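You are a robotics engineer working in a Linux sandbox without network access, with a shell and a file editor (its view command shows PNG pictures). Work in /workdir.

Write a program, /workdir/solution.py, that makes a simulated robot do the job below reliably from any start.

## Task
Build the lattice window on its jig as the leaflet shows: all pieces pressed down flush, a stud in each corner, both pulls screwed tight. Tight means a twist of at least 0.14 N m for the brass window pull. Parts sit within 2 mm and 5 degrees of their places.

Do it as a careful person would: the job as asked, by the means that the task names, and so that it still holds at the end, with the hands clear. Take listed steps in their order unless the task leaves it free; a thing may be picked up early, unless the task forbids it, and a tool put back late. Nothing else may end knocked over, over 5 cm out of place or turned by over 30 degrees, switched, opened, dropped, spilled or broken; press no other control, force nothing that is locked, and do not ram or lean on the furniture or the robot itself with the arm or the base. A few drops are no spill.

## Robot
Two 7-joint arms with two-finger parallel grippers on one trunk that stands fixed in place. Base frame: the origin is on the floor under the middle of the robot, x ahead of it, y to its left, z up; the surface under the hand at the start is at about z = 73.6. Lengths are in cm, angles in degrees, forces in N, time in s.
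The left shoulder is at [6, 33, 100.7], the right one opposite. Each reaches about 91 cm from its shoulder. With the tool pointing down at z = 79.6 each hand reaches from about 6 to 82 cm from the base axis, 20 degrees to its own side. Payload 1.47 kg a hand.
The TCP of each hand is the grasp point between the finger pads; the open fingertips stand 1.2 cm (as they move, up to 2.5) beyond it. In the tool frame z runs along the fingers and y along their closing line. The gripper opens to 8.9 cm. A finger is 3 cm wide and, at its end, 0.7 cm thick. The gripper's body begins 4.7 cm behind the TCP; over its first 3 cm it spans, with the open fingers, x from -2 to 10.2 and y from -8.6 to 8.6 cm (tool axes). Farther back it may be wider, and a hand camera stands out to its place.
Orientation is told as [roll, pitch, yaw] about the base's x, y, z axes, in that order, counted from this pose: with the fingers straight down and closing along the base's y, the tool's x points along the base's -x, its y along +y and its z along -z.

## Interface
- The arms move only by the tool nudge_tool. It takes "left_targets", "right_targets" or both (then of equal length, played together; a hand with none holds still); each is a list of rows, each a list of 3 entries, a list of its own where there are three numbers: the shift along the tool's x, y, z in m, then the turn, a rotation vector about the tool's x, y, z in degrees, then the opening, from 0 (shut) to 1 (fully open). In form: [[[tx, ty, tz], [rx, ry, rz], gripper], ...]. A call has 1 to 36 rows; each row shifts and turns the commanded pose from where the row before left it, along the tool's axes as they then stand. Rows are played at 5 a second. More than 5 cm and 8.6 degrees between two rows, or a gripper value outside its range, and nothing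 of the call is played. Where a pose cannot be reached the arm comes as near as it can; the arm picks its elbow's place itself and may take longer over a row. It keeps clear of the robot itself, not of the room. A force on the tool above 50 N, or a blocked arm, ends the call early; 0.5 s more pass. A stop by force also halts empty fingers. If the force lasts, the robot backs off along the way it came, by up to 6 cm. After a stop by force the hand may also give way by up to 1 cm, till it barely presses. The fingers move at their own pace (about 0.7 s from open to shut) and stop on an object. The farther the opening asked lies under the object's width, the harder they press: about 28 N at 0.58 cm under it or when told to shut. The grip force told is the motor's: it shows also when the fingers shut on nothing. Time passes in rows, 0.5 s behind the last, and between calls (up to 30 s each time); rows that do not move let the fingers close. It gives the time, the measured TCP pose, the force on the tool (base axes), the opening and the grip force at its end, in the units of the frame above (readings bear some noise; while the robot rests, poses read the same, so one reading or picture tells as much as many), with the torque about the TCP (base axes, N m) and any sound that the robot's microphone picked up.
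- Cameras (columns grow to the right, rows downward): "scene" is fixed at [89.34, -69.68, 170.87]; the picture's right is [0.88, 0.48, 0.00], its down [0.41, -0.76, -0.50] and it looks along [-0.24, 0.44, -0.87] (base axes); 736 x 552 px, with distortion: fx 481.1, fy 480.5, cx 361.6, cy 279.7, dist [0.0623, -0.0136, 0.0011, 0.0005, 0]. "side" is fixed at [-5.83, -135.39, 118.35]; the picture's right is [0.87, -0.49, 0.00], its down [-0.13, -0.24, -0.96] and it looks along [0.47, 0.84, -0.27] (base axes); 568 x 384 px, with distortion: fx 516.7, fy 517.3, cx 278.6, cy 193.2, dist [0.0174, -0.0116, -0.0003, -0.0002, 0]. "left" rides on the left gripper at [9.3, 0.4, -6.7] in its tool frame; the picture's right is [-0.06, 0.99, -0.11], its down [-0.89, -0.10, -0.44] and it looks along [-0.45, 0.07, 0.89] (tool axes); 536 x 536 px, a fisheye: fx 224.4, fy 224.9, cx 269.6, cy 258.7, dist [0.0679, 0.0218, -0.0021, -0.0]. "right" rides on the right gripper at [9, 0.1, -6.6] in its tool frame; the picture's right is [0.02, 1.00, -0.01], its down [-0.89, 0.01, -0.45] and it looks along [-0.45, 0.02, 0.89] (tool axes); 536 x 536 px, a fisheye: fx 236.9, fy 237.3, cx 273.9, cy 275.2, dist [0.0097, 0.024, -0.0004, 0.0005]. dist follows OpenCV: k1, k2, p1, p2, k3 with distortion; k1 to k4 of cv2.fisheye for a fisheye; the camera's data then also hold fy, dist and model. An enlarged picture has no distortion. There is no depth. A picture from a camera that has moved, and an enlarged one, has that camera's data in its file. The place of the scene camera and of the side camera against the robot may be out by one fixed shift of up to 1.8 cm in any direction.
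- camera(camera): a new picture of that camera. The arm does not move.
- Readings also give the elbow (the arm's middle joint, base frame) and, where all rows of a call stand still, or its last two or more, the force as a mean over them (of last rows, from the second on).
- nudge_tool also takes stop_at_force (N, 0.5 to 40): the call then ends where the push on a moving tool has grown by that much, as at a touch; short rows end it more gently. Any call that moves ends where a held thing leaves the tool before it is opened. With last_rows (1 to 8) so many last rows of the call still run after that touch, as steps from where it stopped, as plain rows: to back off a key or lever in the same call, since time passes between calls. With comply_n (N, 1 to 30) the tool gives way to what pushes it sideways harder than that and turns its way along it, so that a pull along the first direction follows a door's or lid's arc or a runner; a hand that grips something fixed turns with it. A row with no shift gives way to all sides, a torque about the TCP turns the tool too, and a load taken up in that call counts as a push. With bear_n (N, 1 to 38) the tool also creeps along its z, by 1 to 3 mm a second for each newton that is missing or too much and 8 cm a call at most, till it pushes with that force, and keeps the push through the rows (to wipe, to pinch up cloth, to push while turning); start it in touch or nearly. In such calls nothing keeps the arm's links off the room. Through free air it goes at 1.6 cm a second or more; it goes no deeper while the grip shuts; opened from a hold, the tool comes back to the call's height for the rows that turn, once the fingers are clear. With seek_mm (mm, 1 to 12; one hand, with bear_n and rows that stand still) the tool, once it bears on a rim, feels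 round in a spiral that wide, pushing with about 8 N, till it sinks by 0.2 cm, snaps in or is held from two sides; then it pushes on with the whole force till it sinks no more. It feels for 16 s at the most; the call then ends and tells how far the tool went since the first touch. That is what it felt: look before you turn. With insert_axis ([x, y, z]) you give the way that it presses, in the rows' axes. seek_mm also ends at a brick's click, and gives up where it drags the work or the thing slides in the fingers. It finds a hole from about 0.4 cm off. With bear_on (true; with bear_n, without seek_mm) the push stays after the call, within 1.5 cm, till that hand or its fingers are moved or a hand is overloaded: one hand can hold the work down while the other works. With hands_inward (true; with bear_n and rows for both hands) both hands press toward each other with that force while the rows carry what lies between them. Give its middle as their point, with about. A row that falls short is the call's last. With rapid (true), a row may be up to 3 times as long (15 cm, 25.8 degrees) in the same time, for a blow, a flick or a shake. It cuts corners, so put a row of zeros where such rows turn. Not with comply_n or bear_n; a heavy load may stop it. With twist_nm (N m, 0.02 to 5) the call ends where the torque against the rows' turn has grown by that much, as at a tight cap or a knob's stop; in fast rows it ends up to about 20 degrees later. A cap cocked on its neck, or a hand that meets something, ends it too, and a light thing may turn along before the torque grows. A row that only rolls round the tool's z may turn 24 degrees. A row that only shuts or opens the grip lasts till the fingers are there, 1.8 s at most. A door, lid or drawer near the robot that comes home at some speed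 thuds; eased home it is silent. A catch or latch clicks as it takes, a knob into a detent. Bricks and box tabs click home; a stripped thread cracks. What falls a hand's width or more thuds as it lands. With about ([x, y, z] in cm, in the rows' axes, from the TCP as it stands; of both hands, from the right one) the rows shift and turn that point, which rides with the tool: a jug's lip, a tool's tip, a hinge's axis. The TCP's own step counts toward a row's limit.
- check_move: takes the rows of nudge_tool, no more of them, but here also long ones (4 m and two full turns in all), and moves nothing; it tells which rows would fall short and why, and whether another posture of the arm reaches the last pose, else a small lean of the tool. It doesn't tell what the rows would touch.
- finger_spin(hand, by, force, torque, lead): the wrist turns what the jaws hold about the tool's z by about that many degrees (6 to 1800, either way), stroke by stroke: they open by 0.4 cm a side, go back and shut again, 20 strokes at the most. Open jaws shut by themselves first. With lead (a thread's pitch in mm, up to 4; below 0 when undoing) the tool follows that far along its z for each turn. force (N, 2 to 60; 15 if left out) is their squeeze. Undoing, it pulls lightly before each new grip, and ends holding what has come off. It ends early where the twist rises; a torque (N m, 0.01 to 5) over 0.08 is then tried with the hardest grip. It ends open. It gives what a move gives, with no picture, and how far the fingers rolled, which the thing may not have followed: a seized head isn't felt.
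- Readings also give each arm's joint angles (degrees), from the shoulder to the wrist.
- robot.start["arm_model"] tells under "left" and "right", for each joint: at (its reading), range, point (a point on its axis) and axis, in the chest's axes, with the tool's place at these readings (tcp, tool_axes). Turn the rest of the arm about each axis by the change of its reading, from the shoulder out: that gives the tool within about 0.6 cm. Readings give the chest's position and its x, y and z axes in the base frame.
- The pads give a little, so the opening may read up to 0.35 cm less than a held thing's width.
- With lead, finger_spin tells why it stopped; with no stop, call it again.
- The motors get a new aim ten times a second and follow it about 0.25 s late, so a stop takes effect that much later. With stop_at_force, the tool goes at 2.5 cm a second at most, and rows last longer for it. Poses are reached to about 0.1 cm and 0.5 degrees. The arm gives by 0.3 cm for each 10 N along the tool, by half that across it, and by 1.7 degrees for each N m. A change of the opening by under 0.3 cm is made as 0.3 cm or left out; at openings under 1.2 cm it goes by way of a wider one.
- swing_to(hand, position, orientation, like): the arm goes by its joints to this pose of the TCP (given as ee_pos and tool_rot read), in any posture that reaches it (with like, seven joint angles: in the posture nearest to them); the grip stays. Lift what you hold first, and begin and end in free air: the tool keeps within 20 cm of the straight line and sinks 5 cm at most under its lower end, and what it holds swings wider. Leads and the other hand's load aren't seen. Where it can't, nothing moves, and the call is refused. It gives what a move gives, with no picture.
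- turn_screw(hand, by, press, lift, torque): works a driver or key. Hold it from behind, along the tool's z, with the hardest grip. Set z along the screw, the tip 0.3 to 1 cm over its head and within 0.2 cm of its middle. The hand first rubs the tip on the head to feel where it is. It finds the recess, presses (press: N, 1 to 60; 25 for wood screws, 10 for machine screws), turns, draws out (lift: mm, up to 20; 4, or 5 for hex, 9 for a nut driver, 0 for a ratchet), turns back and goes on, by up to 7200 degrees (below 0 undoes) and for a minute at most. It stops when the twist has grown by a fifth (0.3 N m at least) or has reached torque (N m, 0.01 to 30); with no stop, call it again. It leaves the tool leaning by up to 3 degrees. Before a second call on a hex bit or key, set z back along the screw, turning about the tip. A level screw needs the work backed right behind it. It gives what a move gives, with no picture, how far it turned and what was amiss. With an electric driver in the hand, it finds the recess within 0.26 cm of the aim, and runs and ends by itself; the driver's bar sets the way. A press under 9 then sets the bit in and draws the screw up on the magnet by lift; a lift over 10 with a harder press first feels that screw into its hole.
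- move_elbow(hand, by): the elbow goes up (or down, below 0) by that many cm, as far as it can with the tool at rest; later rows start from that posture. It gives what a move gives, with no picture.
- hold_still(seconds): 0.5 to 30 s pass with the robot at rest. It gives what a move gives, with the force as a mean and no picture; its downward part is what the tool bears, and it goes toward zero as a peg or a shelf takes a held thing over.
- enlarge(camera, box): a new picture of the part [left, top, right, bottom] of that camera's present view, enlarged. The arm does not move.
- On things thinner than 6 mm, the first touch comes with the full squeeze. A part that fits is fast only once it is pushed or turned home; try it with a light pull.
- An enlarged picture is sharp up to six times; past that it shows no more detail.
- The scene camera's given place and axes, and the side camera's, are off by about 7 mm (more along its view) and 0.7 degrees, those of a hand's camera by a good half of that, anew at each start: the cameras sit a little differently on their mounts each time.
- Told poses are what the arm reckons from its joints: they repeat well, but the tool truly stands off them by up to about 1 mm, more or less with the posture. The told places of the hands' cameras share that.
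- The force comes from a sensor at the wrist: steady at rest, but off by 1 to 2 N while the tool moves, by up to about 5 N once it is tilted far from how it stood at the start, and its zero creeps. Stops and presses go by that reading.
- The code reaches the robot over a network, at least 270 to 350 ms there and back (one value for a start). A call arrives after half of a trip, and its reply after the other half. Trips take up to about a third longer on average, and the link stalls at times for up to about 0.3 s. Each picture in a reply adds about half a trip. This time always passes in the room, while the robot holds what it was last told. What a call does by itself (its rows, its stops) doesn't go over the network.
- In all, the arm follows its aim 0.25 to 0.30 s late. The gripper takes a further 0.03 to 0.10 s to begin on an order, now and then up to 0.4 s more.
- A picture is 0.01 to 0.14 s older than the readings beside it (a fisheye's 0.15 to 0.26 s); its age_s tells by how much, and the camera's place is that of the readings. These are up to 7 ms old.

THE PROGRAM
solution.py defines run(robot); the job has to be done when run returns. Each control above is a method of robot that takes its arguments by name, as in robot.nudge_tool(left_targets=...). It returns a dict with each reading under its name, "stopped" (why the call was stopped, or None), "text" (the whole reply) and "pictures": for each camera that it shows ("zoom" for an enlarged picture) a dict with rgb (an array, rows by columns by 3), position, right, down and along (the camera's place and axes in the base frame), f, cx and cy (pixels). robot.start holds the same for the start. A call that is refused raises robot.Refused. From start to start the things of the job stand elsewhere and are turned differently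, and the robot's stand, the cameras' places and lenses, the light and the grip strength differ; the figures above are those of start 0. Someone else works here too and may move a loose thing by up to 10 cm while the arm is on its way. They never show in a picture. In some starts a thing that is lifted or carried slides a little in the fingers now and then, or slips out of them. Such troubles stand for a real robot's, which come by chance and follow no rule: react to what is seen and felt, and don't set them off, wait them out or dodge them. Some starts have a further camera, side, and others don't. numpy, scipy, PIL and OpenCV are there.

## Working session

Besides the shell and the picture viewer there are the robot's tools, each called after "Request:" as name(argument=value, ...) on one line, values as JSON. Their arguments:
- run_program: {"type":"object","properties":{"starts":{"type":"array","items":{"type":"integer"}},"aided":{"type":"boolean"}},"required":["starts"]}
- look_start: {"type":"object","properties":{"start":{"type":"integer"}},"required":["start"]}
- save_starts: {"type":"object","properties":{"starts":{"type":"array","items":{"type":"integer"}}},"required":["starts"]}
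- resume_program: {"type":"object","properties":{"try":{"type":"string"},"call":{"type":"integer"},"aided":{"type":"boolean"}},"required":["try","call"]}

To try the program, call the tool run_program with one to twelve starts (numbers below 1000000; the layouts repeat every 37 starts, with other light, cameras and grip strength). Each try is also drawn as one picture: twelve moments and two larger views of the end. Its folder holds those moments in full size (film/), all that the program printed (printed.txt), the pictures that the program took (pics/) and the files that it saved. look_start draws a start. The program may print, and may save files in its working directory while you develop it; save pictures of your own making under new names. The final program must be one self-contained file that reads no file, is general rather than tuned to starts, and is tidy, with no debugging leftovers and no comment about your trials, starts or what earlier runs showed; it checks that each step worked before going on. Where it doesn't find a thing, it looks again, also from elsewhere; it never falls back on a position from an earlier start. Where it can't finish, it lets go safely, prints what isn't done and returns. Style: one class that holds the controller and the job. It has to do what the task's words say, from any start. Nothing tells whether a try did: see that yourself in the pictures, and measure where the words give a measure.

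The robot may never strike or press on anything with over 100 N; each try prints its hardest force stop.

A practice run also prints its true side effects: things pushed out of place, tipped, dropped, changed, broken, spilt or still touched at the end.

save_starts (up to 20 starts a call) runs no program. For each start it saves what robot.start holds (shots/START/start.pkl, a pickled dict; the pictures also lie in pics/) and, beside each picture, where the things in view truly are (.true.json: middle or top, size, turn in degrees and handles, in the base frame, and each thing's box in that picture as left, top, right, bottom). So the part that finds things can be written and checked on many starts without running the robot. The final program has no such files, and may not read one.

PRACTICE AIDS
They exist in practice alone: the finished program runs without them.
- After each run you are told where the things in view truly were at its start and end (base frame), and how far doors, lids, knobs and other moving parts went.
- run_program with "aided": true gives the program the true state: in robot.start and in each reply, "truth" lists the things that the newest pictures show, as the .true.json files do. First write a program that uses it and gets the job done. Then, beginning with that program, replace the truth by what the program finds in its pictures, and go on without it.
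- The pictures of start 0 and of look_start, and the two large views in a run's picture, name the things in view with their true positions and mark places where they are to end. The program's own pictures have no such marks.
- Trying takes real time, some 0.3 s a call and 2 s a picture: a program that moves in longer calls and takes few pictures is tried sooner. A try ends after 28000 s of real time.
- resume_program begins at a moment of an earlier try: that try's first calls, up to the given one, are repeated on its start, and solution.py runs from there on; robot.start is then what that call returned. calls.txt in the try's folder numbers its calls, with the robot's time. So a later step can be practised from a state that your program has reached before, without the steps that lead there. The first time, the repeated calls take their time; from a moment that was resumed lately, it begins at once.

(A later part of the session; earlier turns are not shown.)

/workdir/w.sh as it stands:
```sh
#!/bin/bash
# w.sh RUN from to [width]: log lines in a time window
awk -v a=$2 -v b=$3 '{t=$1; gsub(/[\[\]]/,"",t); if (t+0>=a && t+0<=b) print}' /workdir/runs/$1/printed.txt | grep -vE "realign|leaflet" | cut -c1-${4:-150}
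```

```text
                                                                                                                                                                                                                                                                                                                                                                                                                                                                                                                                                                                                                                                                                                                                                                                                                                                                                                                                                                                                                                                                                                                                                                                                                                                                                                                                                                                                                                                                                                                                                                                                                                                                                                                                                                                                                                                                                                                                                                                                                                                                                                                                                                                                                                                                                                                                                                                                                                                                                   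                                                               .

start 88: the program ran to its end; ended at 1761 s after 844 calls; force stops 0; side effects: none; picture: runs/053_start88/film.png
truly, at the start (base frame, cm): long frame piece middle [63.4, -18.9, 74.4], turned -167.0 degrees; long frame piece middle [59.7, 27.2, 74.4], turned -6.0 degrees; long lattice bar middle [61.4, -53.7, 74.4], turned 166.0 degrees; long lattice bar middle [60.6, -39.5, 74.4], turned 173.0 degrees; long lattice bar middle [60.4, 49.5, 74.4], turned -170.0 degrees; short frame piece middle [73.0, -33.1, 74.4], turned -171.0 degrees; short frame piece middle [66.1, -29.5, 74.4], turned -172.0 degrees; short lattice bar middle [67.5, 34.3, 74.4], turned -173.0 degrees; short lattice bar middle [59.7, 21.5, 74.4], turned -174.0 degrees; short lattice bar middle [70.4, -23.5, 74.4], turned 1.0 degrees; short lattice bar middle [63.8, 38.2, 74.4], turned -177.0 degrees; short lattice bar middle [63.9, -46.9, 74.4], turned 2.0 degrees; iron corner stud middle [48.2, -14.5, 75.0], turned -79.0 degrees; iron corner stud middle [66.0, -14.3, 75.0], turned 40.0 degrees; iron corner stud middle [43.9, -5.7, 75.0], turned 161.0 degrees; iron corner stud middle [51.2, 5.2, 75.0], turned -155.0 degrees
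truly, at the end (base frame, cm): long frame piece middle [55.1, 2.3, 75.6], turned -88.0 degrees; long frame piece middle [74.8, 3.1, 75.6], turned -88.0 degrees; long lattice bar middle [65.0, 2.7, 75.6], turned -88.0 degrees; long lattice bar middle [60.4, 2.5, 75.6], turned -88.0 degrees; long lattice bar middle [69.6, 2.9, 75.6], turned 92.0 degrees; short frame piece middle [65.6, -11.1, 75.6], turned -178.0 degrees; short frame piece middle [64.4, 16.5, 75.6], turned -178.0 degrees; short lattice bar middle [64.8, 7.1, 75.6], turned -178.0 degrees; short lattice bar middle [64.9, 2.7, 75.6], turned -178.0 degrees; short lattice bar middle [65.1, -1.7, 75.6], turned 2.0 degrees; short lattice bar middle [64.6, 11.5, 75.6], turned -178.0 degrees; short lattice bar middle [65.3, -6.1, 75.6], turned 2.0 degrees; iron corner stud middle [55.8, -11.5, 76.4], turned -43.0 degrees; iron corner stud middle [75.3, -10.7, 76.4], turned 155.0 degrees; iron corner stud middle [74.2, 16.9, 76.4], turned 136.0 degrees; iron corner stud middle [54.6, 16.1, 76.4], turned -147.0 degrees
.01 [-0.9, -0.5, 0.7] None
The window is built.
                                                                                                                                                                                                                                                                                                                                                                                                                                                                                                                                                                                                                                                                                                                                                                                                                                                                                                                                                                                                                                                                                                                                                                                                                                                                                                         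                                                                                                                                                                                                                                                                                                                                                                                                                                                                                                                                                                                                                                                                                                                                                                                                                                                                                                                                                                                                                                                                                                                                                                                                                                         .
```

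```bash
cd /workdir && cp solution.py sol_053_dev.py && ./w.sh 053_start59 2150 2335 200 | tail -120
```

```text
[2263]   stroke 1100.7 0.42
[2271]   press right [  0.  -13.8   4.1] pitch 0.0 proud 0.01 [0.1, -0.6, -0.2] None
[2276] move pull 0.41 from [ 43.49 -28.41  76.38] [0. 0. 1.] to [60.92 14.59 76.24] [0. 0. 1.] 0 4.2
[2276] take pull left [ 0.03 -0.06  1.6 ] 5 4.2
[2300]   closed  2.52 [ 0.02  0.02 -0.04]
[2302]   STOP the pose is out of reach [ 43.48 -28.28   7.45] [0.04 0.03 1.64]
[2303]   STOP stopped in row 1 (left hand): the held thing left the tool; the commanded pose is now the  [ 43.51 -28.26   7.45] [-0.03 -0.02 -4.95]
[2305]   STOP the pose is out of reach [ 43.51 -28.26   7.44] [-0.03 -0.02  3.01]
[2305] SETBACK 1
[2306]   STOP the pose is out of reach [ 43.51 -28.26   7.45] [18.31 33.47 11.76]
[2308]   STOP the pose is out of reach [ 43.51 -28.26   7.44] [-2.69 36.47 11.77]
[2310]   STOP the pose is out of reach [ 43.51 -28.26   7.44] [-2.69 60.47 11.77]
[2311]   STOP the pose is out of reach [ 43.51 -28.26   7.44] [18.31 52.47 11.77]
[2313]   STOP the pose is out of reach [ 43.51 -28.26   7.44] [16.31 72.47 11.77]
[2314]   STOP the pose is out of reach [ 43.51 -28.26   7.44] [-3.51 66.26 21.53]
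[2315]   STOP the pose is out of reach [ 40.05 -37.98  28.9 ] [21.77 26.19 -9.69]
[2318]   STOP the pose is out of reach [ 40.05 -37.98  28.9 ] [ 0.77 26.19 -9.69]
[2320]   STOP the pose is out of reach [ 40.05 -37.98  28.9 ] [ 0.77  2.19 -9.69]
[2322]   STOP the pose is out of reach [ 40.05 -37.98  28.9 ] [21.77  8.19 -9.69]
[2325]   THERE? long frame piece 696 0.67
```

```bash
cd /workdir && cat src/f_control.py
```

```text
# ---------------------------------------------------------------- the robot and its job

class WindowBuilder:
    """Drives the two arms and builds the window."""

    def __init__(self, robot):
        self.robot = robot
        self.reading = robot.start
        self.aim = {hand: self.tool(hand) for hand in HANDS}
        self.opening = {hand: FULL_OPENING for hand in HANDS}
        self.lens = {hand: make_view(robot.camera(camera=hand)["pictures"][hand]) for hand in HANDS}
        self.mount = {hand: inverse(self.tool(hand)) @ self.lens[hand].told for hand in HANDS}
        self.mount_error = {hand: np.eye(4) for hand in HANDS}
        self.table = 73.6
        self.jig = None
        self.jig_for = {}
        self.leaflet = None
        self.things = []
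        self.active = None
        self.setbacks = 0
        self.chance = np.random.default_rng(0)

    # ------------------------------------------------------------ moving

    def tool(self, hand):
        """The measured pose of a hand's tool."""
        pose = shift(*self.reading[hand + "_ee_pos"])
        angles = self.reading[hand + "_tool_rot"]
        pose[:3, :3] = Rotation.from_euler("xyz", angles, degrees=True).as_matrix()
        return pose @ DOWN

    def force(self, hand):
        return np.array(self.reading[hand + "_contact_force"])

    def shoulder(self, hand):
        joint = self.robot.start["arm_model"][hand]["point"][0]
        return np.add(self.robot.start["chest position"], joint)

    def bearing(self, hand, pose):
        """The direction from the shoulder to the wrist."""
        return heading(apply(pose, [0, 0, -24.7]) - self.shoulder(hand))

    def rows(self, hand, poses):
        steps = [inverse(a) @ b for a, b in zip([self.aim[hand]] + poses, poses)]
        opening = float(np.clip(self.opening[hand] / FULL_OPENING, 0, 1))
        return [[(step[:3, 3] / 100).tolist(), turn_of(step).tolist(), opening] for step in steps]

    def play(self, hand, poses, **options):
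        """Moves through poses, one a row. Gives why the robot stopped early, or None."""
        for first in range(0, len(poses), 36):
            start, part = self.aim[hand], poses[first:first + 36]
            targets = {hand + "_targets": self.rows(hand, part)}
            self.reading = self.robot.nudge_tool(**targets, **options)
            self.aim[hand], stopped = part[-1], self.reading["stopped"]
            log("  SOUND", self.reading["sound"]) if self.reading.get("sound") else None
            if "bear_n" in options:
                self.aim[hand] = self.tool(hand)
            elif stopped:
                self.aim[hand] = self.nearest_on_path(hand, [start] + part)
            elif norm(self.force(hand)) < 8 and not self.arrived(hand):
                self.aim[hand], stopped = self.tool(hand), "the pose is out of reach"
            if stopped:
                log("  STOP", stopped[:90], self.tool(hand)[:3, 3] - self.table * Z, (part[-1] - self.tool(hand))[:3, 3]) if "asked" not in stopped and "seek_mm" not in options else None
                return stopped
        return None

    def nearest_on_path(self, hand, poses):
        """Where the aim lies after a stop: on the rows' line, as far as the tool got."""
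        tool = self.tool(hand)
        path = [poses[0]] + [pose for a, b in zip(poses, poses[1:]) for pose in blend(a, b, 20)]
        gaps = [norm((pose - tool)[:3] * [5, 5, 5, 1]) for pose in path]
        return path[int(np.argmin(gaps))] if min(gaps) < 0.4 else tool

    def line(self, hand, goal, step=2.0, rest=0, **options):
        """A straight move, so many cm a row, then so many rows at rest."""
        change = inverse(self.aim[hand]) @ goal
        count = max(norm(change[:3, 3]) / step, norm(turn_of(change)) / min(8, 4 * step), 1)
        poses = blend(self.aim[hand], goal, int(np.ceil(count)))
        return self.play(hand, poses + [goal] * rest, **options)

    def arc(self, hand, start, goal, step):
        """Poses from start to goal that turn the wrist the way its last joint allows."""
        leans = [turn_between(-Z, pose[:3, 2]) for pose in (start, goal)]
        yaws = [heading(-(turn(-lean) @ pose)[:3, 0]) for lean, pose in zip(leans, (start, goal))]
        twists = [HANDS[hand] * self.reading[hand + "_joint angles"][6], 0]
        for index, pose in enumerate((start, goal)):
            near = self.bearing(hand, pose) + 180 + twists[index]
            yaws[index] = near + wrap(yaws[index] - near)
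        ends = [np.r_[pose[:3, 3], lean, yaw] for pose, lean, yaw in zip((start, goal), leans, yaws)]
        change = ends[1] - ends[0]
        count = max(norm(change[:3]) / step, (norm(change[3:6]) + abs(change[6])) / 8, 1)
        return [shift(*at[:3]) @ turn(at[3:6]) @ turn(at[6] * Z) @ DOWN
                for at in np.linspace(*ends, int(np.ceil(count)) + 1)[1:]]

    def headroom(self, pose, points):
        """How far points of a tool stay from the leaflet and from the table's far edge, up to 3 cm."""
        if self.leaflet is None:
            return np.full(2, 3.0)
        points = apply(pose, points)
        x, y, z = apply(inverse(self.leaflet), points).T
        gaps = np.maximum(0.53 * z - 0.85 * x, np.maximum(np.abs(y) - 22.5, z - 29))
        return np.minimum([gaps.min(), self.jig[0, 3] + 36 - points[:, 0].max()], 3)

    def travel(self, hand, goal, clearance=9.0, step=3.5, load=()):
        """Rises over the table, draws back as far as the leaflet demands, crosses over and sinks."""
        ends = self.aim[hand], goal
        over = [raised(pose, max(0, self.table + clearance - pose[2, 3])) for pose in ends]
        points = np.vstack([hand_points(FULL_OPENING), *load])
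        enough = np.minimum(*[self.headroom(pose, points) for pose in over]) - 0.3
        for limit in max(pose[0, 3] for pose in ends) - np.arange(0, 25, 3):
            back = [shift(min(0, max(limit, 42) - pose[0, 3]), 0, 0) @ pose for pose in over]
            crossing = (spaced(over[0], back[0], step) + self.arc(hand, *back, step)
                        + spaced(back[1], over[1], step))
            if all((self.headroom(pose, points) > enough).all() for pose in crossing):
                break
        log("  DETOUR", limit - max(pose[0, 3] for pose in ends), enough, np.min([self.headroom(pose, points) for pose in crossing], 0)) if limit < max(pose[0, 3] for pose in ends) else None
        path = spaced(ends[0], over[0], 2) + crossing + spaced(over[1], goal, 2)
        return self.play(hand, path + [goal] * 2) or self.realign(hand)

    def realign(self, hand):
        """In free air, moves the tool back onto its aim if stops have let the two drift apart."""
        if self.arrived(hand, 0.25):
            return None
        log("  realign", (self.tool(hand) - self.aim[hand])[:3, 3])
        goal, self.aim[hand] = self.aim[hand], self.tool(hand)
        return self.play(hand, [goal] * 3)

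    def arrived(self, hand, distance=1.0, angle=4.0):
        error = inverse(self.aim[hand]) @ self.tool(hand)
        return norm(error[:3, 3]) < distance and norm(turn_of(error)) < angle

    def settle(self, hand, goal):
        """Comes down onto a pose by a clear step, since the arm ignores very small ones."""
        for _ in range(3):
            stopped = self.line(hand, raised(goal, 0.35), 1.0) or self.play(hand, [goal] * 3)
            if stopped:
                return stopped
            if self.arrived(hand, 0.075, 0.45):
                break
            self.aim[hand] = blend(goal, self.tool(hand), 5)[3]
        return None

    def grip(self, hand, opening):
        """Moves the fingers and gives the opening that they reach."""
        self.opening[hand] = opening
        self.play(hand, [self.aim[hand]] * 2)
        return self.reading[hand + "_width"]

    def swing(self, hand, goal):
        """Goes by the joints, into the posture with the elbow up."""
        angles = Rotation.from_matrix((goal @ DOWN)[:3, :3]).as_euler("xyz", degrees=True)
        like = [-HANDS[hand] * self.bearing(hand, goal), 0, 0, 110, 0, 70, 0]
        try:
            self.reading = self.robot.swing_to(hand=hand, position=goal[:3, 3].tolist(),
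                                               orientation=angles.tolist(), like=like)
        except self.robot.Refused:
            log("swing refused")
            return self.travel(hand, goal)
        self.aim[hand] = self.tool(hand)
        return self.reading["stopped"]

    def park(self, hand):
        """Takes a hand out of the way, high in front of its own shoulder."""
        home = tool_pose([40, 38 * HANDS[hand], 103], 180)
        self.travel(hand, home, clearance=16, step=4.5)
        joints = self.reading[hand + "_joint angles"]
        if max(abs(joints[2]), abs(joints[4])) > 30:
            self.swing(hand, home)

    def use(self, hand):
        """One hand works at a time, the other one waits parked; an arm that has wound up is unwound."""
        if self.active not in (None, hand):
            self.park(self.active)
        if abs(self.reading[hand + "_joint angles"][0]) > 130 and self.opening[hand] > 0:
            log("  UNWIND", hand, self.reading[hand + "_joint angles"])
            self.park(hand)
        self.active = hand
        self.place_jig(self.jig_for.get(hand, self.jig))

    def place_jig(self, jig):
        self.jig = jig
        for thing in self.built():
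            thing.pose = jig @ thing.place

    # ------------------------------------------------------------ looking

    def look(self, hand, at=None, half=160):
        """A view from a hand's camera: all of it, or enlarged around a point.

        An enlargement that comes out coarse is taken again, farther from the fisheye's rim.
        """
        lens = self.lens[hand]
        size = lens.clear.shape[0]
        if at is None:
            view = make_view(self.robot.camera(camera=hand)["pictures"][hand])
            rows, columns = np.indices(view.clear.shape)
            view.clear = np.hypot(columns - view.lens["cx"], rows - view.lens["cy"]) < 0.485 * size
        else:
            pixel = project(lens, at, self.tool(hand) @ self.mount[hand] @ self.mount_error[hand])
            for inset in (half, half + 60):
                u, v = np.clip(pixel, inset, size - inset).astype(int).tolist()
                reply = self.robot.enlarge(camera=hand, box=[u - half, v - half, u + half, v + half])
                view = make_view(reply["pictures"]["zoom"])
                if view.lens["f"] > 0.8 * lens.lens["f"]:
                    break
                log("  coarse") if len(_V) < 9 else None
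        view.tool = view.told @ inverse(self.mount[hand])
        view.pose = view.told @ self.mount_error[hand]
        fingers = silhouette(view, hand_solids(self.reading[hand + "_width"]), view.tool)
        view.clear &= ~grown(fingers, int(2 + 0.012 * view.lens["f"]))
        keep(self, view)
        return view

    def look_down(self, hand, x, y, height=29.0, half=160, at=None):
        """A view from straight above a point, or from as near to that as the arm reaches."""
        def cramped(pose):
            return self.stretch(hand, pose) < 19 or apply(pose, -7 * Z)[0] < 27

        self.use(hand)
        self.opening[hand] = FULL_OPENING
        at = [x + 5, y, self.table] if at is None else at
        goals = [tool_pose([x, y, self.table + height], 180, pitch) @ shift(-9, 0, 6.6)
                 for pitch in (25, 12, 0)]
        goal = next((goal for goal in goals if not cramped(goal)), goals[-1])
        for _ in range(50):
            if self.stretch(hand, goal) > 61 or self.headroom(goal, hand_points(FULL_OPENING)).min() < 2.5:
                goal[:2, 3] += 0.02 * (self.shoulder(hand) - goal[:3, 3])[:2]
        while cramped(goal):
            goal[0, 3] += 1
        self.travel(hand, goal, step=4.5)
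        return self.look(hand, None if half is None else at, half)

    def stretch(self, hand, pose):
        """The distance from the shoulder to the wrist joint; the arm spans 64.7 at most."""
        x, y, z = apply(inverse(pose), self.shoulder(hand))
        return np.hypot(np.hypot(x, y) - 7.6, z + 24.7)

    def locate_jig(self):
        """Finds the jig, and calibrates each hand's camera on it."""
        for hand, x, y in (("right", 62, -5), ("left", 62, 20), ("right", 62, -30), ("left", 50, 0)):
            view = self.look_down(hand, x, y, 31, None)
            jig, share = find_jig(view, self.table + BOARD)
            log("jig", jig[:3, 3], heading(jig[:3, 0]), share)
            if share > 0.6:
                self.jig = shift(*jig[:3, 3]) @ turn(heading(jig[:3, 0]) * Z)
                self.table = self.jig[2, 3] - BOARD
                if all(self.calibrate_hand(side) for side in HANDS):
                    return True
        return False

    def calibrate_hand(self, hand):
        """Views the guides from three sides and feels for the height of the board."""
        x, y, z = self.jig[:3, 3]
        x = min(x, 67)
        views = [self.look_down(hand, x, y, 26, None)]
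        for twist in (-80, 80):
            spot = [x - 4, y + 4 * HANDS[hand], z + 13]
            yaw = self.bearing(hand, tool_pose(spot, 0)) + 180 + twist
            self.travel(hand, tool_pose(spot, yaw))
            views.append(self.look(hand))
        self.jig, _, share = calibrate(views, self.jig, 1.0)
        height = self.touch_board(hand, views) if share > 0.6 else None
        if height is None:
            return False
        self.jig[2, 3], self.table = height, height - BOARD
        self.jig, self.mount_error[hand], share = calibrate(views, self.jig, 0.01)
        log("calibrated", hand, self.jig[:3, 3], heading(self.jig[:3, 0]), self.mount_error[hand][:3, 3], turn_of(self.mount_error[hand]), share)
        self.jig_for[hand] = self.jig
        return share > 0.6

    def touch_board(self, hand, views):
        """The height of an empty spot on the jig; a touch that comes early is repeated elsewhere."""
        grid = apply(self.jig, plan_grid((-12, 12), (-10, 10), 0, 0.25))
        taken, seen = agreement(views, [view.masks["warm"] for view in views], grid + 1.5 * Z)
        empty, heights = (taken < 0.2) & (seen > 0), []
        distance = norm(grid[..., :2] - self.shoulder(hand)[:2], axis=2)
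        self.opening[hand] = 1.2
        for _ in range(3):
            room = np.minimum(ndimage.distance_transform_edt(np.pad(empty, 1))[1:-1, 1:-1] * 0.25, 6)
            worth = room - 0.05 * distance - 10 * (distance > 70)
            spot = grid[np.unravel_index(worth.argmax(), worth.shape)]
            self.travel(hand, tool_pose(spot + 6 * Z, 180))
            if self.line(hand, tool_pose(spot + 0.5 * Z, 180), 0.2, stop_at_force=3):
                heights.append(self.tool(hand)[2, 3] - tip_depth(1.2))
            log("touch", self.jig[2, 3], heights)
            self.line(hand, raised(self.aim[hand], 7))
            if heights and heights[-1] < spot[2] + 0.2:
                break
            empty &= norm(grid - spot, axis=2) > 2
        return min(heights, default=None)

    def survey_views(self, stray):
        """Overlapping views from above of the whole table, from spots that stray by so much."""
        x, y = self.jig[:2, 3] + self.chance.uniform(-stray, stray, 2)
        spots = {"left": [(4, 5), (-17, 8), (-17, 32), (4, 24), (2, 44)],
                 "right": [(4, -12), (-17, -12), (-17, -36), (4, -30), (0, -50)]}
        return [self.look_down(hand, x + dx, y + dy)
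                for hand in sorted(HANDS, key=lambda hand: hand != self.active)
                for dx, dy in spots[hand]]

    def survey(self):
        """Finds every loose thing anew, with a second look from other spots if one is missing."""
        for stray in (min(2 * self.setbacks, 5), 6):
            self.search(self.survey_views(stray))
            if not any(self.missing(shape) for shape in (RACK, *PIECES, STUD, PULL)):
                return

    def search(self, views):
        """Finds the loose things in views of the whole table, also those that left the window."""
        x, y = self.jig[:2, 3]
        area = (min(x - 30, 34), x + 38), (y - 78, y + 75)
        leaflet = find_leaflet(views, self.jig)
        if leaflet is not None:
            self.leaflet = leaflet
            for view in views:
                view.clear &= ~silhouette(view, LEAFLET, leaflet)
        before = [thing for thing in self.things if thing.place is None]
        self.things = [thing for thing in self.built() if still_there(views, thing, self.others(thing))]
        for height, level, enough in ((0, True, 0.58), (0.4, False, 0.65), (1.7, False, 0.65),
                                      (3, False, 0.65), (0, True, max(0.55 - 0.05 * self.setbacks, 0.35))):
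            wanted = [shape for shape in (RACK, *PIECES) for _ in range(self.missing(shape))]
            self.things += find_wooden(views, wanted, self.things, *area, self.table + height, level, enough)
        for thing in self.loose(*PIECES) if self.setbacks else ():
            if not any(other.shape is thing.shape and unmoved(thing, other) for other in before):
                self.inspect_piece(thing)
        for shape in (PULL, STUD):
            guesses = turned_guesses(views, shape, self.things, *area, self.table)
            self.confirm(shape, guesses, [thing for thing in before if thing.shape is shape])
        log("survey missing", [(s.name, self.missing(s)) for s in [RACK] + [s for s, _ in STEPS] if self.missing(s)], "views", views[0].index)

    def nearer_hand(self, point):
        return min(HANDS, key=lambda hand: norm(point - self.shoulder(hand)) - 5 * (hand == self.active))

    def inspect_piece(self, thing):
        """Finds which way up a piece lies that has moved, from above and from both sides."""
        shape, middle, along = thing.shape, apply(thing.pose, HEIGHT / 2 * Z), thing.pose[:3, 0]
        hand, others = self.nearer_hand(middle), self.others(thing)
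        views = [self.look_down(hand, *(middle + side * np.cross(Z, along))[:2], 20, 150, middle)
                 for side in (-15, 0, 15)]
        flat = shift(*middle[:2], self.table) @ turn(heading(along) * Z)
        level = [fit_wooden(views, shape, rolled(shape, flat, quarters), others) for quarters in range(4)]
        askew = [fit_wooden(views, shape, shift(*middle) @ turn(angle * along) @ shift(*-middle) @ thing.pose,
                            others, level=False) for angle in range(0, 360, 45)]
        thing.pose, _ = max(level + [(pose, score - 0.12) for pose, score in askew], key=lambda fit: fit[1])
        log("inspect piece", shape.name, middle, np.array([f[1] for f in level + askew]), "->", quarters_of(thing.pose), thing.pose[2, :3], "view", views[0].index)

    def confirm(self, shape, guesses, before):
        """Keeps the studs or pulls that are seen where they were, and looks closely for the rest.

        If one stays missing, the likeliest of the doubtful sightings outside the lattice is tried.
        """
        for thing in before:
            if any(score > 0.3 and norm((head - head_of(thing)) * [1, 1, 0.2]) < 0.6
                   for score, head in guesses):
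                self.things.append(thing)
        guesses = sorted(guesses + [(0.4, head_of(thing)) for thing in before], key=lambda guess: -guess[0])
        likeliest, best = None, 0.67 - 0.03 * self.setbacks
        for _, head in guesses[:self.missing(shape) + 2 * len(before) + 2 + 2 * self.setbacks]:
            thing = Record(shape=shape, pose=axis_pose(shape, head, Z), place=None)
            score = self.inspect(thing) if self.missing(shape) and self.plausible(thing, 2.5) else 0
            if score > PLAIN:
                self.things.append(thing)
            elif score > best and (self.free(SHORT_FRAME) or not self.on_jig(thing)):
                likeliest, best = thing, score
        if likeliest and self.missing(shape) and self.plausible(likeliest, 0.8):
            log("DOUBTFUL", shape.name, head_of(likeliest), best)
            self.things.append(likeliest)

    def plausible(self, thing, leeway):
        """Whether a stud or pull rests on something, and is not one that is already known."""
        points = corners_of(thing.shape, thing.pose)
        resting = min(points[:, 2].min() - self.table, gap_to(self.obstacles(thing), points)) < leeway
        return resting and all(norm((head_of(other) - head_of(thing))[:2]) > 0.7 * thing.shape.width
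                               for other in self.others(thing) if other.shape is thing.shape)

    def inspect(self, thing):
        """Finds just how a stud or pull lies, from three close views; scores how plainly it is there."""
        shape, head = thing.shape, head_of(thing)
        hand, spots = self.nearer_hand(head), ((-8, -8), (4, 0), (-8, 8))
        if self.chance.uniform() < min(0.25 * self.setbacks, 0.5):
            spots = (3, -10), (-10, 0), (3, 10)
        views = [self.look_down(hand, *head[:2] + spot, 18.5, 60, head) for spot in spots]
        thing.pose, score = fit_turned(views, shape, head, self.others(thing), self.table)
        log("inspect", shape.name, head_of(thing) - self.table * Z, thing.pose[:3, 2], score, "views", views[0].index, "ALT" * (spots[0][0] > 0))
        floor = RACK.height - shape.pin if self.in_rack(thing) else BOARD * self.on_jig(thing)
        sunk = self.table + floor - corners_of(shape, thing.pose)[:, 2].min()
        if abs(sunk) < 0.25:
            thing.pose = raised(thing.pose, sunk)
        return score if self.plausible(thing, 0.8) else 0.0
```

```bash
cd /workdir && grep -n "" runs/053_start59/calls.txt | sed -n 1200,1256p | cut -c1-420; grep -n "def take" -A48 src/g_pieces.py
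```

```text
1200:1200 2263.9 s nudge_tool
1201:1201 2265.2 s nudge_tool
1202:1202 2266.9 s nudge_tool
1203:1203 2268.6 s nudge_tool
1204:1204 2271.3 s nudge_tool
1205:1205 2272.6 s nudge_tool
1206:1206 2276.1 s nudge_tool
1207:1207 2276.4 s enlarge
1208:1208 2276.9 s enlarge
1209:1209 2281.3 s nudge_tool
1210:1210 2286.1 s nudge_tool
1211:1211 2287.2 s nudge_tool
1212:1212 2287.5 s enlarge
1213:1213 2289.4 s nudge_tool
1214:1214 2290.8 s nudge_tool
1215:1215 2291.9 s nudge_tool
1216:1216 2293.4 s nudge_tool
1217:1217 2294.5 s nudge_tool
1218:1218 2296.0 s nudge_tool
1219:1219 2296.3 s enlarge
1220:1220 2298.8 s nudge_tool
1221:1221 2300.3 s nudge_tool
1222:1222 2302.2 s nudge_tool
1223:1223 2302.8 s nudge_tool
1224:1224 2304.3 s nudge_tool
1225:1225 2305.3 s nudge_tool
1226:1226 2306.4 s nudge_tool
1227:1227 2306.7 s enlarge
1228:1228 2308.0 s nudge_tool
1229:1229 2308.3 s enlarge
1230:1230 2309.6 s nudge_tool
1231:1231 2309.9 s enlarge
1232:1232 2311.1 s nudge_tool
1233:1233 2311.5 s enlarge
1234:1234 2312.8 s nudge_tool
1235:1235 2313.1 s enlarge
1236:1236 2314.3 s nudge_tool
1237:1237 2315.4 s nudge_tool
1238:1238 2315.7 s enlarge
1239:1239 2316.3 s enlarge
1240:1240 2317.5 s nudge_tool
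1241:1241 2317.8 s enlarge
1242:1242 2318.3 s enlarge
1243:1243 2319.6 s nudge_tool
1244:1244 2319.9 s enlarge
1245:1245 2320.4 s enlarge
1246:1246 2321.7 s nudge_tool
1247:1247 2322.1 s enlarge
1248:1248 2322.5 s enlarge
1249:1249 2325.3 s nudge_tool
1250:1250 2325.7 s enlarge
1251:1251 2326.2 s enlarge
1252:1252 2330.2 s nudge_tool
1253:1253 2331.6 s nudge_tool
186:    def take(self, thing, grasp):
187-        """Comes down on a thing with two looks on the way, grips it and lifts it."""
188-        hand = grasp.hand
189-        log("take", thing.shape.name, hand, apply(grasp.reach, 2.5 * Z), round(angle_between((thing.pose @ grasp.reach)[:3, 2], -Z)), grasp.opening)
190-        self.use(hand)
191-        self.opening[hand] = grasp.opening
192-        stopped = self.travel(hand, backed(thing.pose @ grasp.reach, 6.5))
193-        seen = None if stopped else self.sight_loose(hand, thing)
194-        if seen is None:
195-            return False
196-        thing.pose, pose = seen, seen @ grasp.reach
197-        if self.settle(hand, backed(pose, 2.2)) or self.sight_loose(hand, thing) is None:
198-            return False
199-        stopped = self.line(hand, pose, 0.4, rest=1, stop_at_force=5)
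200-        held = False
201-        if not stopped or norm((self.tool(hand) - pose)[:3, 3]) < 0.25:
202-            self.grip(hand, 0.0)
203-            held = self.holds(grasp)
204-            if not held:
205-                self.grip(hand, max(self.reading[hand + "_width"] + 0.5, grasp.opening))
206-        log("  closed", (stopped or "")[:60], self.reading[hand + "_width"], (self.tool(hand) - pose)[:3, 3])
207-        lifts = [backed(self.aim[hand], rise) for rise in (0.3, 0.8, 1.5, 2.5, 3.7, 5)]
208-        return not self.play(hand, lifts) and held
209-
210-    def hand_over(self, thing, relay):
211-        """Passes a held piece to the other hand, which so holds it the right way up."""
212-        giver, hand, shape = relay.first.hand, relay.hand, thing.shape
213-        hold = self.sight_held_piece(giver, self.look(giver), thing, relay.first.hold)
214-        goal = relay.meeting @ relay.hold
215-        self.opening[hand] = shape.width + 2.5
216-        if (self.travel(giver, relay.meeting @ hold, clearance=17, load=corners_of(shape, inverse(hold)))
217-                or self.travel(hand, goal @ shift(0, 0, -9), clearance=17)
218-                or self.line(hand, goal, 0.5, rest=1, stop_at_force=8)
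219-                or abs(self.grip(hand, 0.0) - shape.width) > 0.4):
220-            giver, hand = hand, giver
221-        log("  handed", hand, self.reading["stopped"], [self.reading[h + k] for h in HANDS for k in ("_width", "_contact_force")])
222-        self.grip(giver, 5.0)
223-        self.line(giver, self.aim[giver] @ shift(0, 0, -9))
224-        self.active = giver
225-        self.use(hand)
226-        return hand == relay.hand
227-
228-    def add_piece(self, shape):
229-        """Moves one loose piece of a shape on towards its place; tells whether that worked."""
230-        thing, plan = self.next_piece(shape)
231-        log("plan", shape.name, plan.cost, *((plan.target[:3, 3], plan.lean) if plan.cost < np.inf else ()))
232-        if plan.cost == np.inf:
233-            self.drag(thing)
234-            return self.forget(thing)
```

View /workdir/runs/053_start59/film.png

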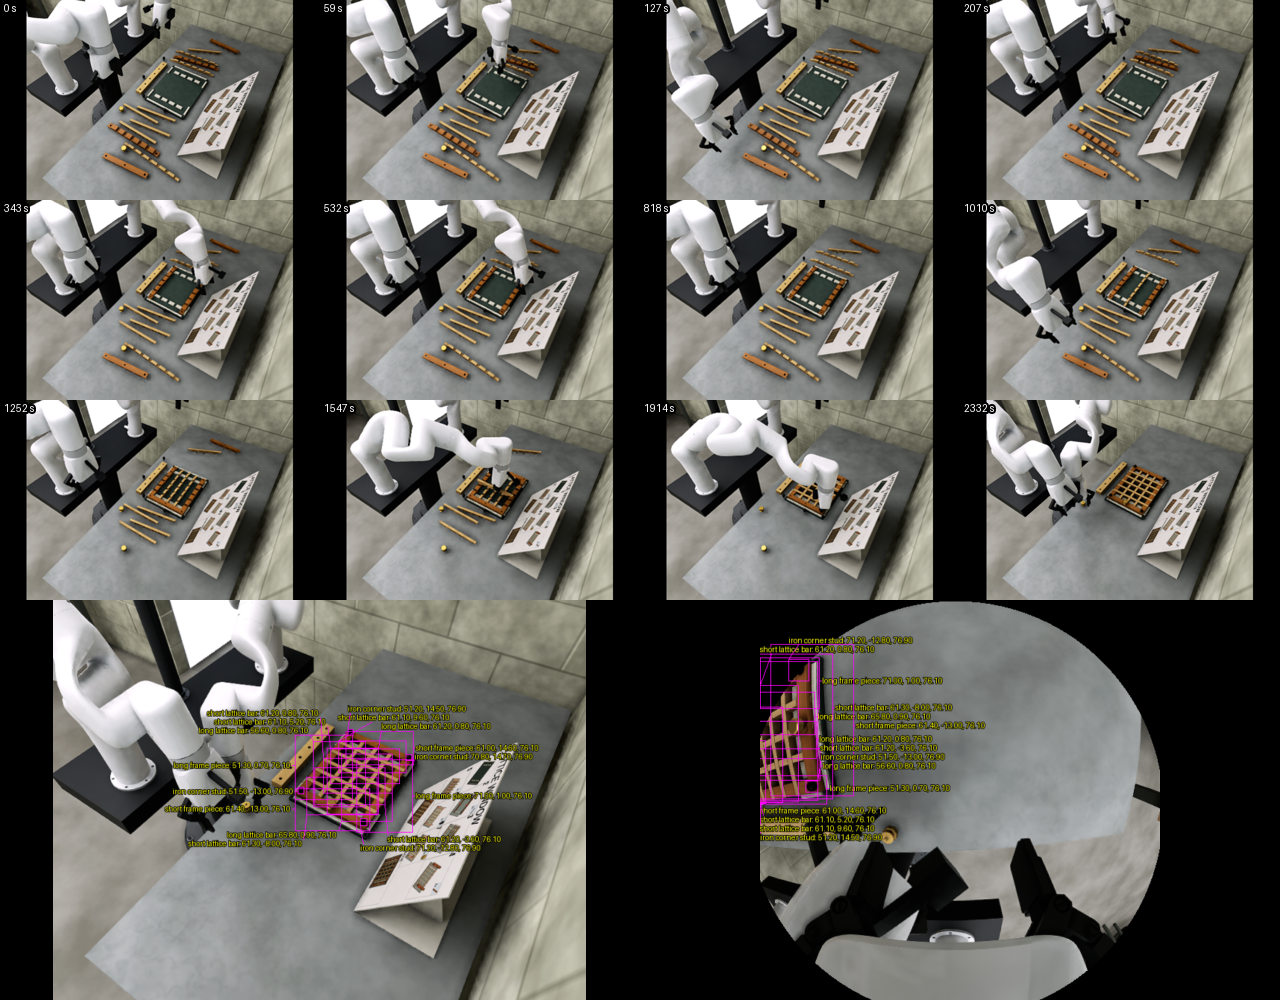

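```bash
cd /workdir && sed -n 1,186p src/g_pieces.py; ls runs/053_start59 | head; cat devhooks.py; cat mkck.py; cat x_go.py
```

```text
    # ------------------------------------------------------------ planning

    def obstacles(self, *ignored):
        things = [thing for thing in self.things if all(thing is not other for other in ignored)]
        return np.array(jig_prisms(self.jig) + [part for thing in things for part in prisms_of(thing)])

    def others(self, thing):
        return [other for other in self.things if other is not thing]

    def built(self):
        return [thing for thing in self.things if thing.place is not None]

    def loose(self, *shapes):
        return [thing for shape in shapes for thing in self.things
                if thing.shape is shape and thing.place is None]

    def free(self, shape):
        """The places that still wait for a shape."""
        return [place for kind, places in STEPS if kind is shape for place in places
                if all(thing.place is not place for thing in self.things)]

    def missing(self, shape):
        return (1 if shape is RACK else len(self.free(shape))) - len(self.loose(shape))

    def on_jig(self, thing):
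        points = corners_of(thing.shape, inverse(self.jig) @ thing.pose)
        return ((np.abs(points[:, :2]) < [12.2, 16.2]).all(1) & (points[:, 2] > 0)).mean() > 0.25

    def perched(self, thing):
        """Whether a piece lies on something other than the table."""
        return apply(thing.pose, HEIGHT / 2 * Z)[2] > self.table + 1.5

    def strain(self, hand, pose):
        """A cost that grows near the limits of the arm, and is infinite beyond them."""
        stretch = self.stretch(hand, pose)
        if not 17 < stretch < 64:
            return np.inf
        shoulder = apply(inverse(pose), self.shoulder(hand))
        twist, bend = abs(heading(-shoulder)), np.degrees(np.arccos(-shoulder[2] / norm(shoulder)))
        if twist > 150 or bend < 25 or self.headroom(pose, hand_points(4.0))[0] < 1:
            return np.inf
        return 0.25 * max(0, stretch - 61.5) ** 2 + 0.03 * max(0, twist - 110) + 0.15 * max(0, 38 - bend)

    def best_opening(self, pose, width, obstacles, spares=(1.6, 1.1, 0.7, 0.45)):
        """The opening that leaves the fingers the most play at a grasp, and that play."""
        options = []
        for spare in spares:
            opening = round(width + spare, 2)
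            points = apply(pose, hand_points(opening))
            floor = points[:, 2].min() - self.table + 0.15
            options.append((min(gap_to(obstacles, points), spare / 2, floor, 0.5), opening))
            if options[-1][0] >= min(spare / 2, 0.5):
                break
        return max(options)[::-1]

    def whim(self):
        """A random cost that makes the robot try other ways after setbacks."""
        return self.chance.uniform(0, max(self.setbacks - 1, 0))

    def piece_grasps(self, thing, leans=(0,)):
        """The ways in which either hand can take a piece as it lies.

        A grasp's reach is the tool's pose on the lying thing, its hold the pose on the gripped one.
        """
        shape, obstacles, grasps = thing.shape, self.obstacles(thing), []
        quarters = quarters_of(thing.pose)
        lying = inverse(rolled(shape, np.eye(4), quarters))
        width, height = (HEIGHT, shape.width) if quarters % 2 else (shape.width, HEIGHT)
        depths = (1.35, 0.95, 0.65) if shape.length > 25 else (1.05, 0.65)
        for along, yaw, pitch, lean in itertools.product(shape.teeth, (0, 180), (0, 10, 19, 28), leans):
            slant = round(height * np.sin(np.radians(lean)), 1)
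            aslant = lying @ shift(0, slant / 2, 0) @ tipped(shape, np.eye(4), lean)
            pose = thing.pose @ aslant @ bar_grasp(along, yaw, pitch, 1.0, height)
            strains = {hand: self.strain(hand, pose) for hand in HANDS}
            for depth in depths if min(strains.values()) < np.inf else ():
                grip = bar_grasp(along, yaw, pitch, depth, height)
                reach, hold = aslant @ grip, lying @ grip
                opening, play = self.best_opening(thing.pose @ reach, width + abs(slant), obstacles)
                cost = (0.12 * abs(along) + 0.04 * pitch + 0.2 * abs(lean) + 2.5 * (depths[0] - depth)
                        + 40 * max(0, 0.45 - play) ** 2 + self.sight_cost(shape, hold) + self.whim())
                grasps += [Record(hand=hand, reach=reach, hold=hold, width=width, opening=opening,
                                  cost=cost + strain)
                           for hand, strain in strains.items() if play > 0.04 and strain < np.inf]
                if play >= 0.45:
                    break
        if not grasps and leans == (0,):
            return self.piece_grasps(thing, (-28, -19, -10, 10, 19, 28))
        grasps.sort(key=lambda grasp: grasp.cost)
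        return self.relays(shape, grasps, quarters) if quarters else grasps

    def relays(self, shape, grasps, quarters):
        """The ways to take a rolled piece the right way up, in the air, from the hand that lifts it."""
        relays, points = [], hand_points(5.0)[::2]
        for first, along, yaw, pitch in itertools.product(grasps[:16], shape.teeth, (0, 180), (0, 10, 22)):
            hand, hold = "left" if first.hand == "right" else "right", bar_grasp(along, yaw, pitch, 1.05)
            if abs(along - apply(first.hold, 2 * Z)[0]) > 19:
                continue
            if cdist(apply(hold, points), apply(first.hold, points)).min() < 5:
                continue
            meetings = []
            for spin, side in itertools.product((0, -25, 25, 180, 155, 205), (1, -1)):
                meeting = (shift(48, 0, self.table + 19) @ turn(spin * Z)
                           @ turn(side * (90 if quarters == 2 else 45) * X)
                           @ shift(-(along + first.hold[0, 3]) / 2, 0, 0))
                poses = {first.hand: meeting @ first.hold, hand: meeting @ hold}
                if all(pose[1, 2] * HANDS[name] < -0.4 and pose[2, 2] < 0.1 for name, pose in poses.items()):
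                    meetings.append((sum(self.strain(*item) for item in poses.items()), meeting))
            strain, meeting = min(meetings, key=operator.itemgetter(0), default=(np.inf, None))
            if strain < np.inf:
                cost = first.cost + strain + 0.12 * abs(along) + 0.04 * pitch + self.sight_cost(shape, hold)
                relays.append(Record(hand=hand, hold=hold, width=shape.width, cost=cost,
                                     first=first, meeting=meeting))
        return sorted(relays, key=lambda relay: relay.cost)

    def sight_cost(self, shape, hold):
        """A cost for holding a short piece such that the camera can't well see its end."""
        return 0.06 * max(0, self.end_view("right", shape, hold) - 15) * (shape.length < 25)

    def piece_plan(self, shape, grasps, place):
        """The best of the grasps to set a piece into a place, tipped if the place is far off."""
        best = Record(cost=np.inf)
        for grasp in grasps:
            if grasp.cost >= best.cost:
                break
            for end in (place, place @ turn(180 * Z)):
                for lean in (0, 7, 13, 19, 25, 30) if shape.length > 25 else (0,):
                    target = tipped(shape, end, lean * np.sign(end[0, 1]))
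                    pose = self.jig @ target @ grasp.hold
                    cost = grasp.cost + 0.13 * lean + self.strain(grasp.hand, raised(pose, 1))
                    if cost < best.cost:
                        best = Record(cost=cost, grasp=grasp, place=place, target=target, lean=lean)
        return best

    def next_piece(self, shape):
        """Shares the free places out among the loose pieces, and gives the easiest move.

        A piece that lies on something comes first. One that no hand can both lift
        and place is laid on top of the lattice, for the other hand to fetch.
        """
        things, places = self.loose(shape), self.free(shape)
        grasps = [self.piece_grasps(thing) for thing in things]
        plans = [[self.piece_plan(shape, ways, place) for place in places] for ways in grasps]
        costs = np.array([[min(plan.cost, 30) + 0.0005 * norm(thing.pose - self.jig @ place) ** 2
                           - 40 * self.perched(thing) + 100 * (not ways)
                           for plan, place in zip(row, places)]
                          for row, thing, ways in zip(plans, things, grasps)])
        row, column = min(zip(*linear_sum_assignment(costs)), key=lambda pair: costs[pair])
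        plan = plans[row][column]
        if plan.cost > 12 and shape.length < 25 and not self.on_jig(things[row]):
            stage = min((shift(0, y, HEIGHT) for y in LONG_TEETH[1:-1]),
                        key=lambda stage: abs((self.jig @ stage)[1, 3]))
            detour = self.piece_plan(shape, grasps[row], stage)
            if detour.cost + 8 < plan.cost:
                plan, detour.place = detour, None
        return things[row], plan

    # ------------------------------------------------------------ the wooden pieces

    def sight_loose(self, hand, thing):
        """Looks at a thing from just above it; gives its pose, or None if it isn't there."""
        shape, others = thing.shape, self.others(thing)
        if shape.turned:
            view = self.look(hand, head_of(thing), 90)
            image = evidence_at(view, shape, others, head_of(thing))
            pose, score = track_turned(view, image, shape, thing.pose)
            sharp = score > (0.55 if norm(pose - thing.pose) < 0.2 else 0.8)
            head = apply(thing.pose, shape.solids[-1])
            inside = silhouette(view, [head[head[:, 2] > head_of(thing)[2]]])
            filled = (image[inside] > -0.5).sum() > (0.85 - 0.04 * self.setbacks) * inside.sum()
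        else:
            view = self.look(hand)
            pose, score = fit_wooden([view], shape, thing.pose, others)
            log("  ENDS", end_error(view, shape, pose, others)) if end_error(view, shape, pose, others) > 1.5 else None
            if end_error(view, shape, pose, others) > 2.5 + 0.4 * self.setbacks ** 2:
                return None
            sharp = score > 0.6
            filled = self.setbacks and fill_of([view], shape, thing.pose) > 0.98 - 0.03 * self.setbacks
        log("  seen", (pose - thing.pose)[:3, 3], turn_of(inverse(thing.pose) @ pose), score, filled) if score < 0.85 or norm((pose - thing.pose)[:3, 3]) > 0.2 else None
        return pose if sharp else thing.pose if filled else None

    def end_view(self, hand, shape, hold):
        """How far off the vertical a hand's camera sees the nearer end of a held piece."""
        camera = (hold @ self.mount[hand])[:3, 3]
        return min(angle_between(camera - [end * shape.length / 2, 0, HEIGHT], Z) for end in (1, -1))

    def take(self, thing, grasp):
calls.txt
film
film.png
pics
printed.txt
solution.py
views.pkl


import pickle as _pk, os as _os
np.set_printoptions(precision=2, suppress=True, linewidth=200, legacy="1.25")
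_B = []
_V = []
def log(*a):
    print("[%.0f]" % (_B[0].reading["clock"] if _B else 0), *[round(x, 2) if isinstance(x, float) else x for x in a])
def keep(b, view):
    if not _B: _B.append(b)
    _V.append(dict(pose=view.pose, told=view.told, tool=view.tool, clear=np.packbits(view.clear), clock=b.reading["clock"], f=view.lens["f"], cx=view.lens["cx"],
                   jig=b.jig, table=b.table, things=[(t.shape.name, t.pose, t.place is not None) for t in b.things], err=dict(b.mount_error), leaflet=b.leaflet))
    view.index = len(_V) - 1
_run = run
def run(robot):
    try:
        _run(robot)
    finally:
        _pk.dump(_V, open("views.pkl", "wb"))
    print(" " * 2450 + ".") if len(_V) > 30 else None
def checkpoint(b, name):
    d = {k: v for k, v in b.__dict__.items() if k not in ("robot", "reading", "lens", "things")}
    d["things"] = [(t.shape.name, t.pose, t.place, getattr(t, "rough", None)) for t in b.things]
    _pk.dump(d, open("ck_%s.pkl" % name, "wb")); log("CHECKPOINT", name, b.reading["clock"])
def restore(robot):
    import base64
    b = WindowBuilder(robot); d = _pk.loads(base64.b64decode(_CK)); _B.append(b)
    S = {s.name: (s, p) for s, p in STEPS + [(RACK, [])]}
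    d["things"] = [Record(shape=S[n][0], pose=p, rough=r, place=None if q is None else [x for x in S[n][1] if np.allclose(x, q, atol=0.5)][0]) for n, p, q, r in d["things"]]
    b.__dict__.update(d); return b
"""mkck.py RUN clock -> ck.pkl from the first logged view after that clock; prints the call to resume at"""
from dev import *
import sys,re
run='/workdir/runs/'+sys.argv[1]; t=float(sys.argv[2])
V=pickle.load(open(run+'/views.pkl','rb')); m=[v for v in V if v['clock']>=t][0]
jf={}
for l in open(run+'/printed.txt'):
    g=re.search(r'calibrated (\w+) \[(.*?)\] (\S+)',l)
    if g: jf[g[1]]=shift(*np.array(g[2].split(),float))@turn(float(g[3])*Z)
d=dict(jig=m['jig'],table=m['table'],leaflet=m['leaflet'],mount_error=m['err'],jig_for=jf,active=min(jf,key=lambda h:norm(jf[h]-m['jig'])),
       things=[(n,p,inverse(m['jig'])@p if q else None,None) for n,p,q in m['things']])
pickle.dump(d,open('/workdir/ck.pkl','wb'))
print([l.strip() for l in open(run+'/calls.txt') if float(l.split()[1])<=t+0.6][-1], d['active'])


def run(robot):
    b = restore(robot)
    b.setbacks = 1
    b.survey()
    for _ in range(1):
        if not b.build_on(): break
    b.finish()
```

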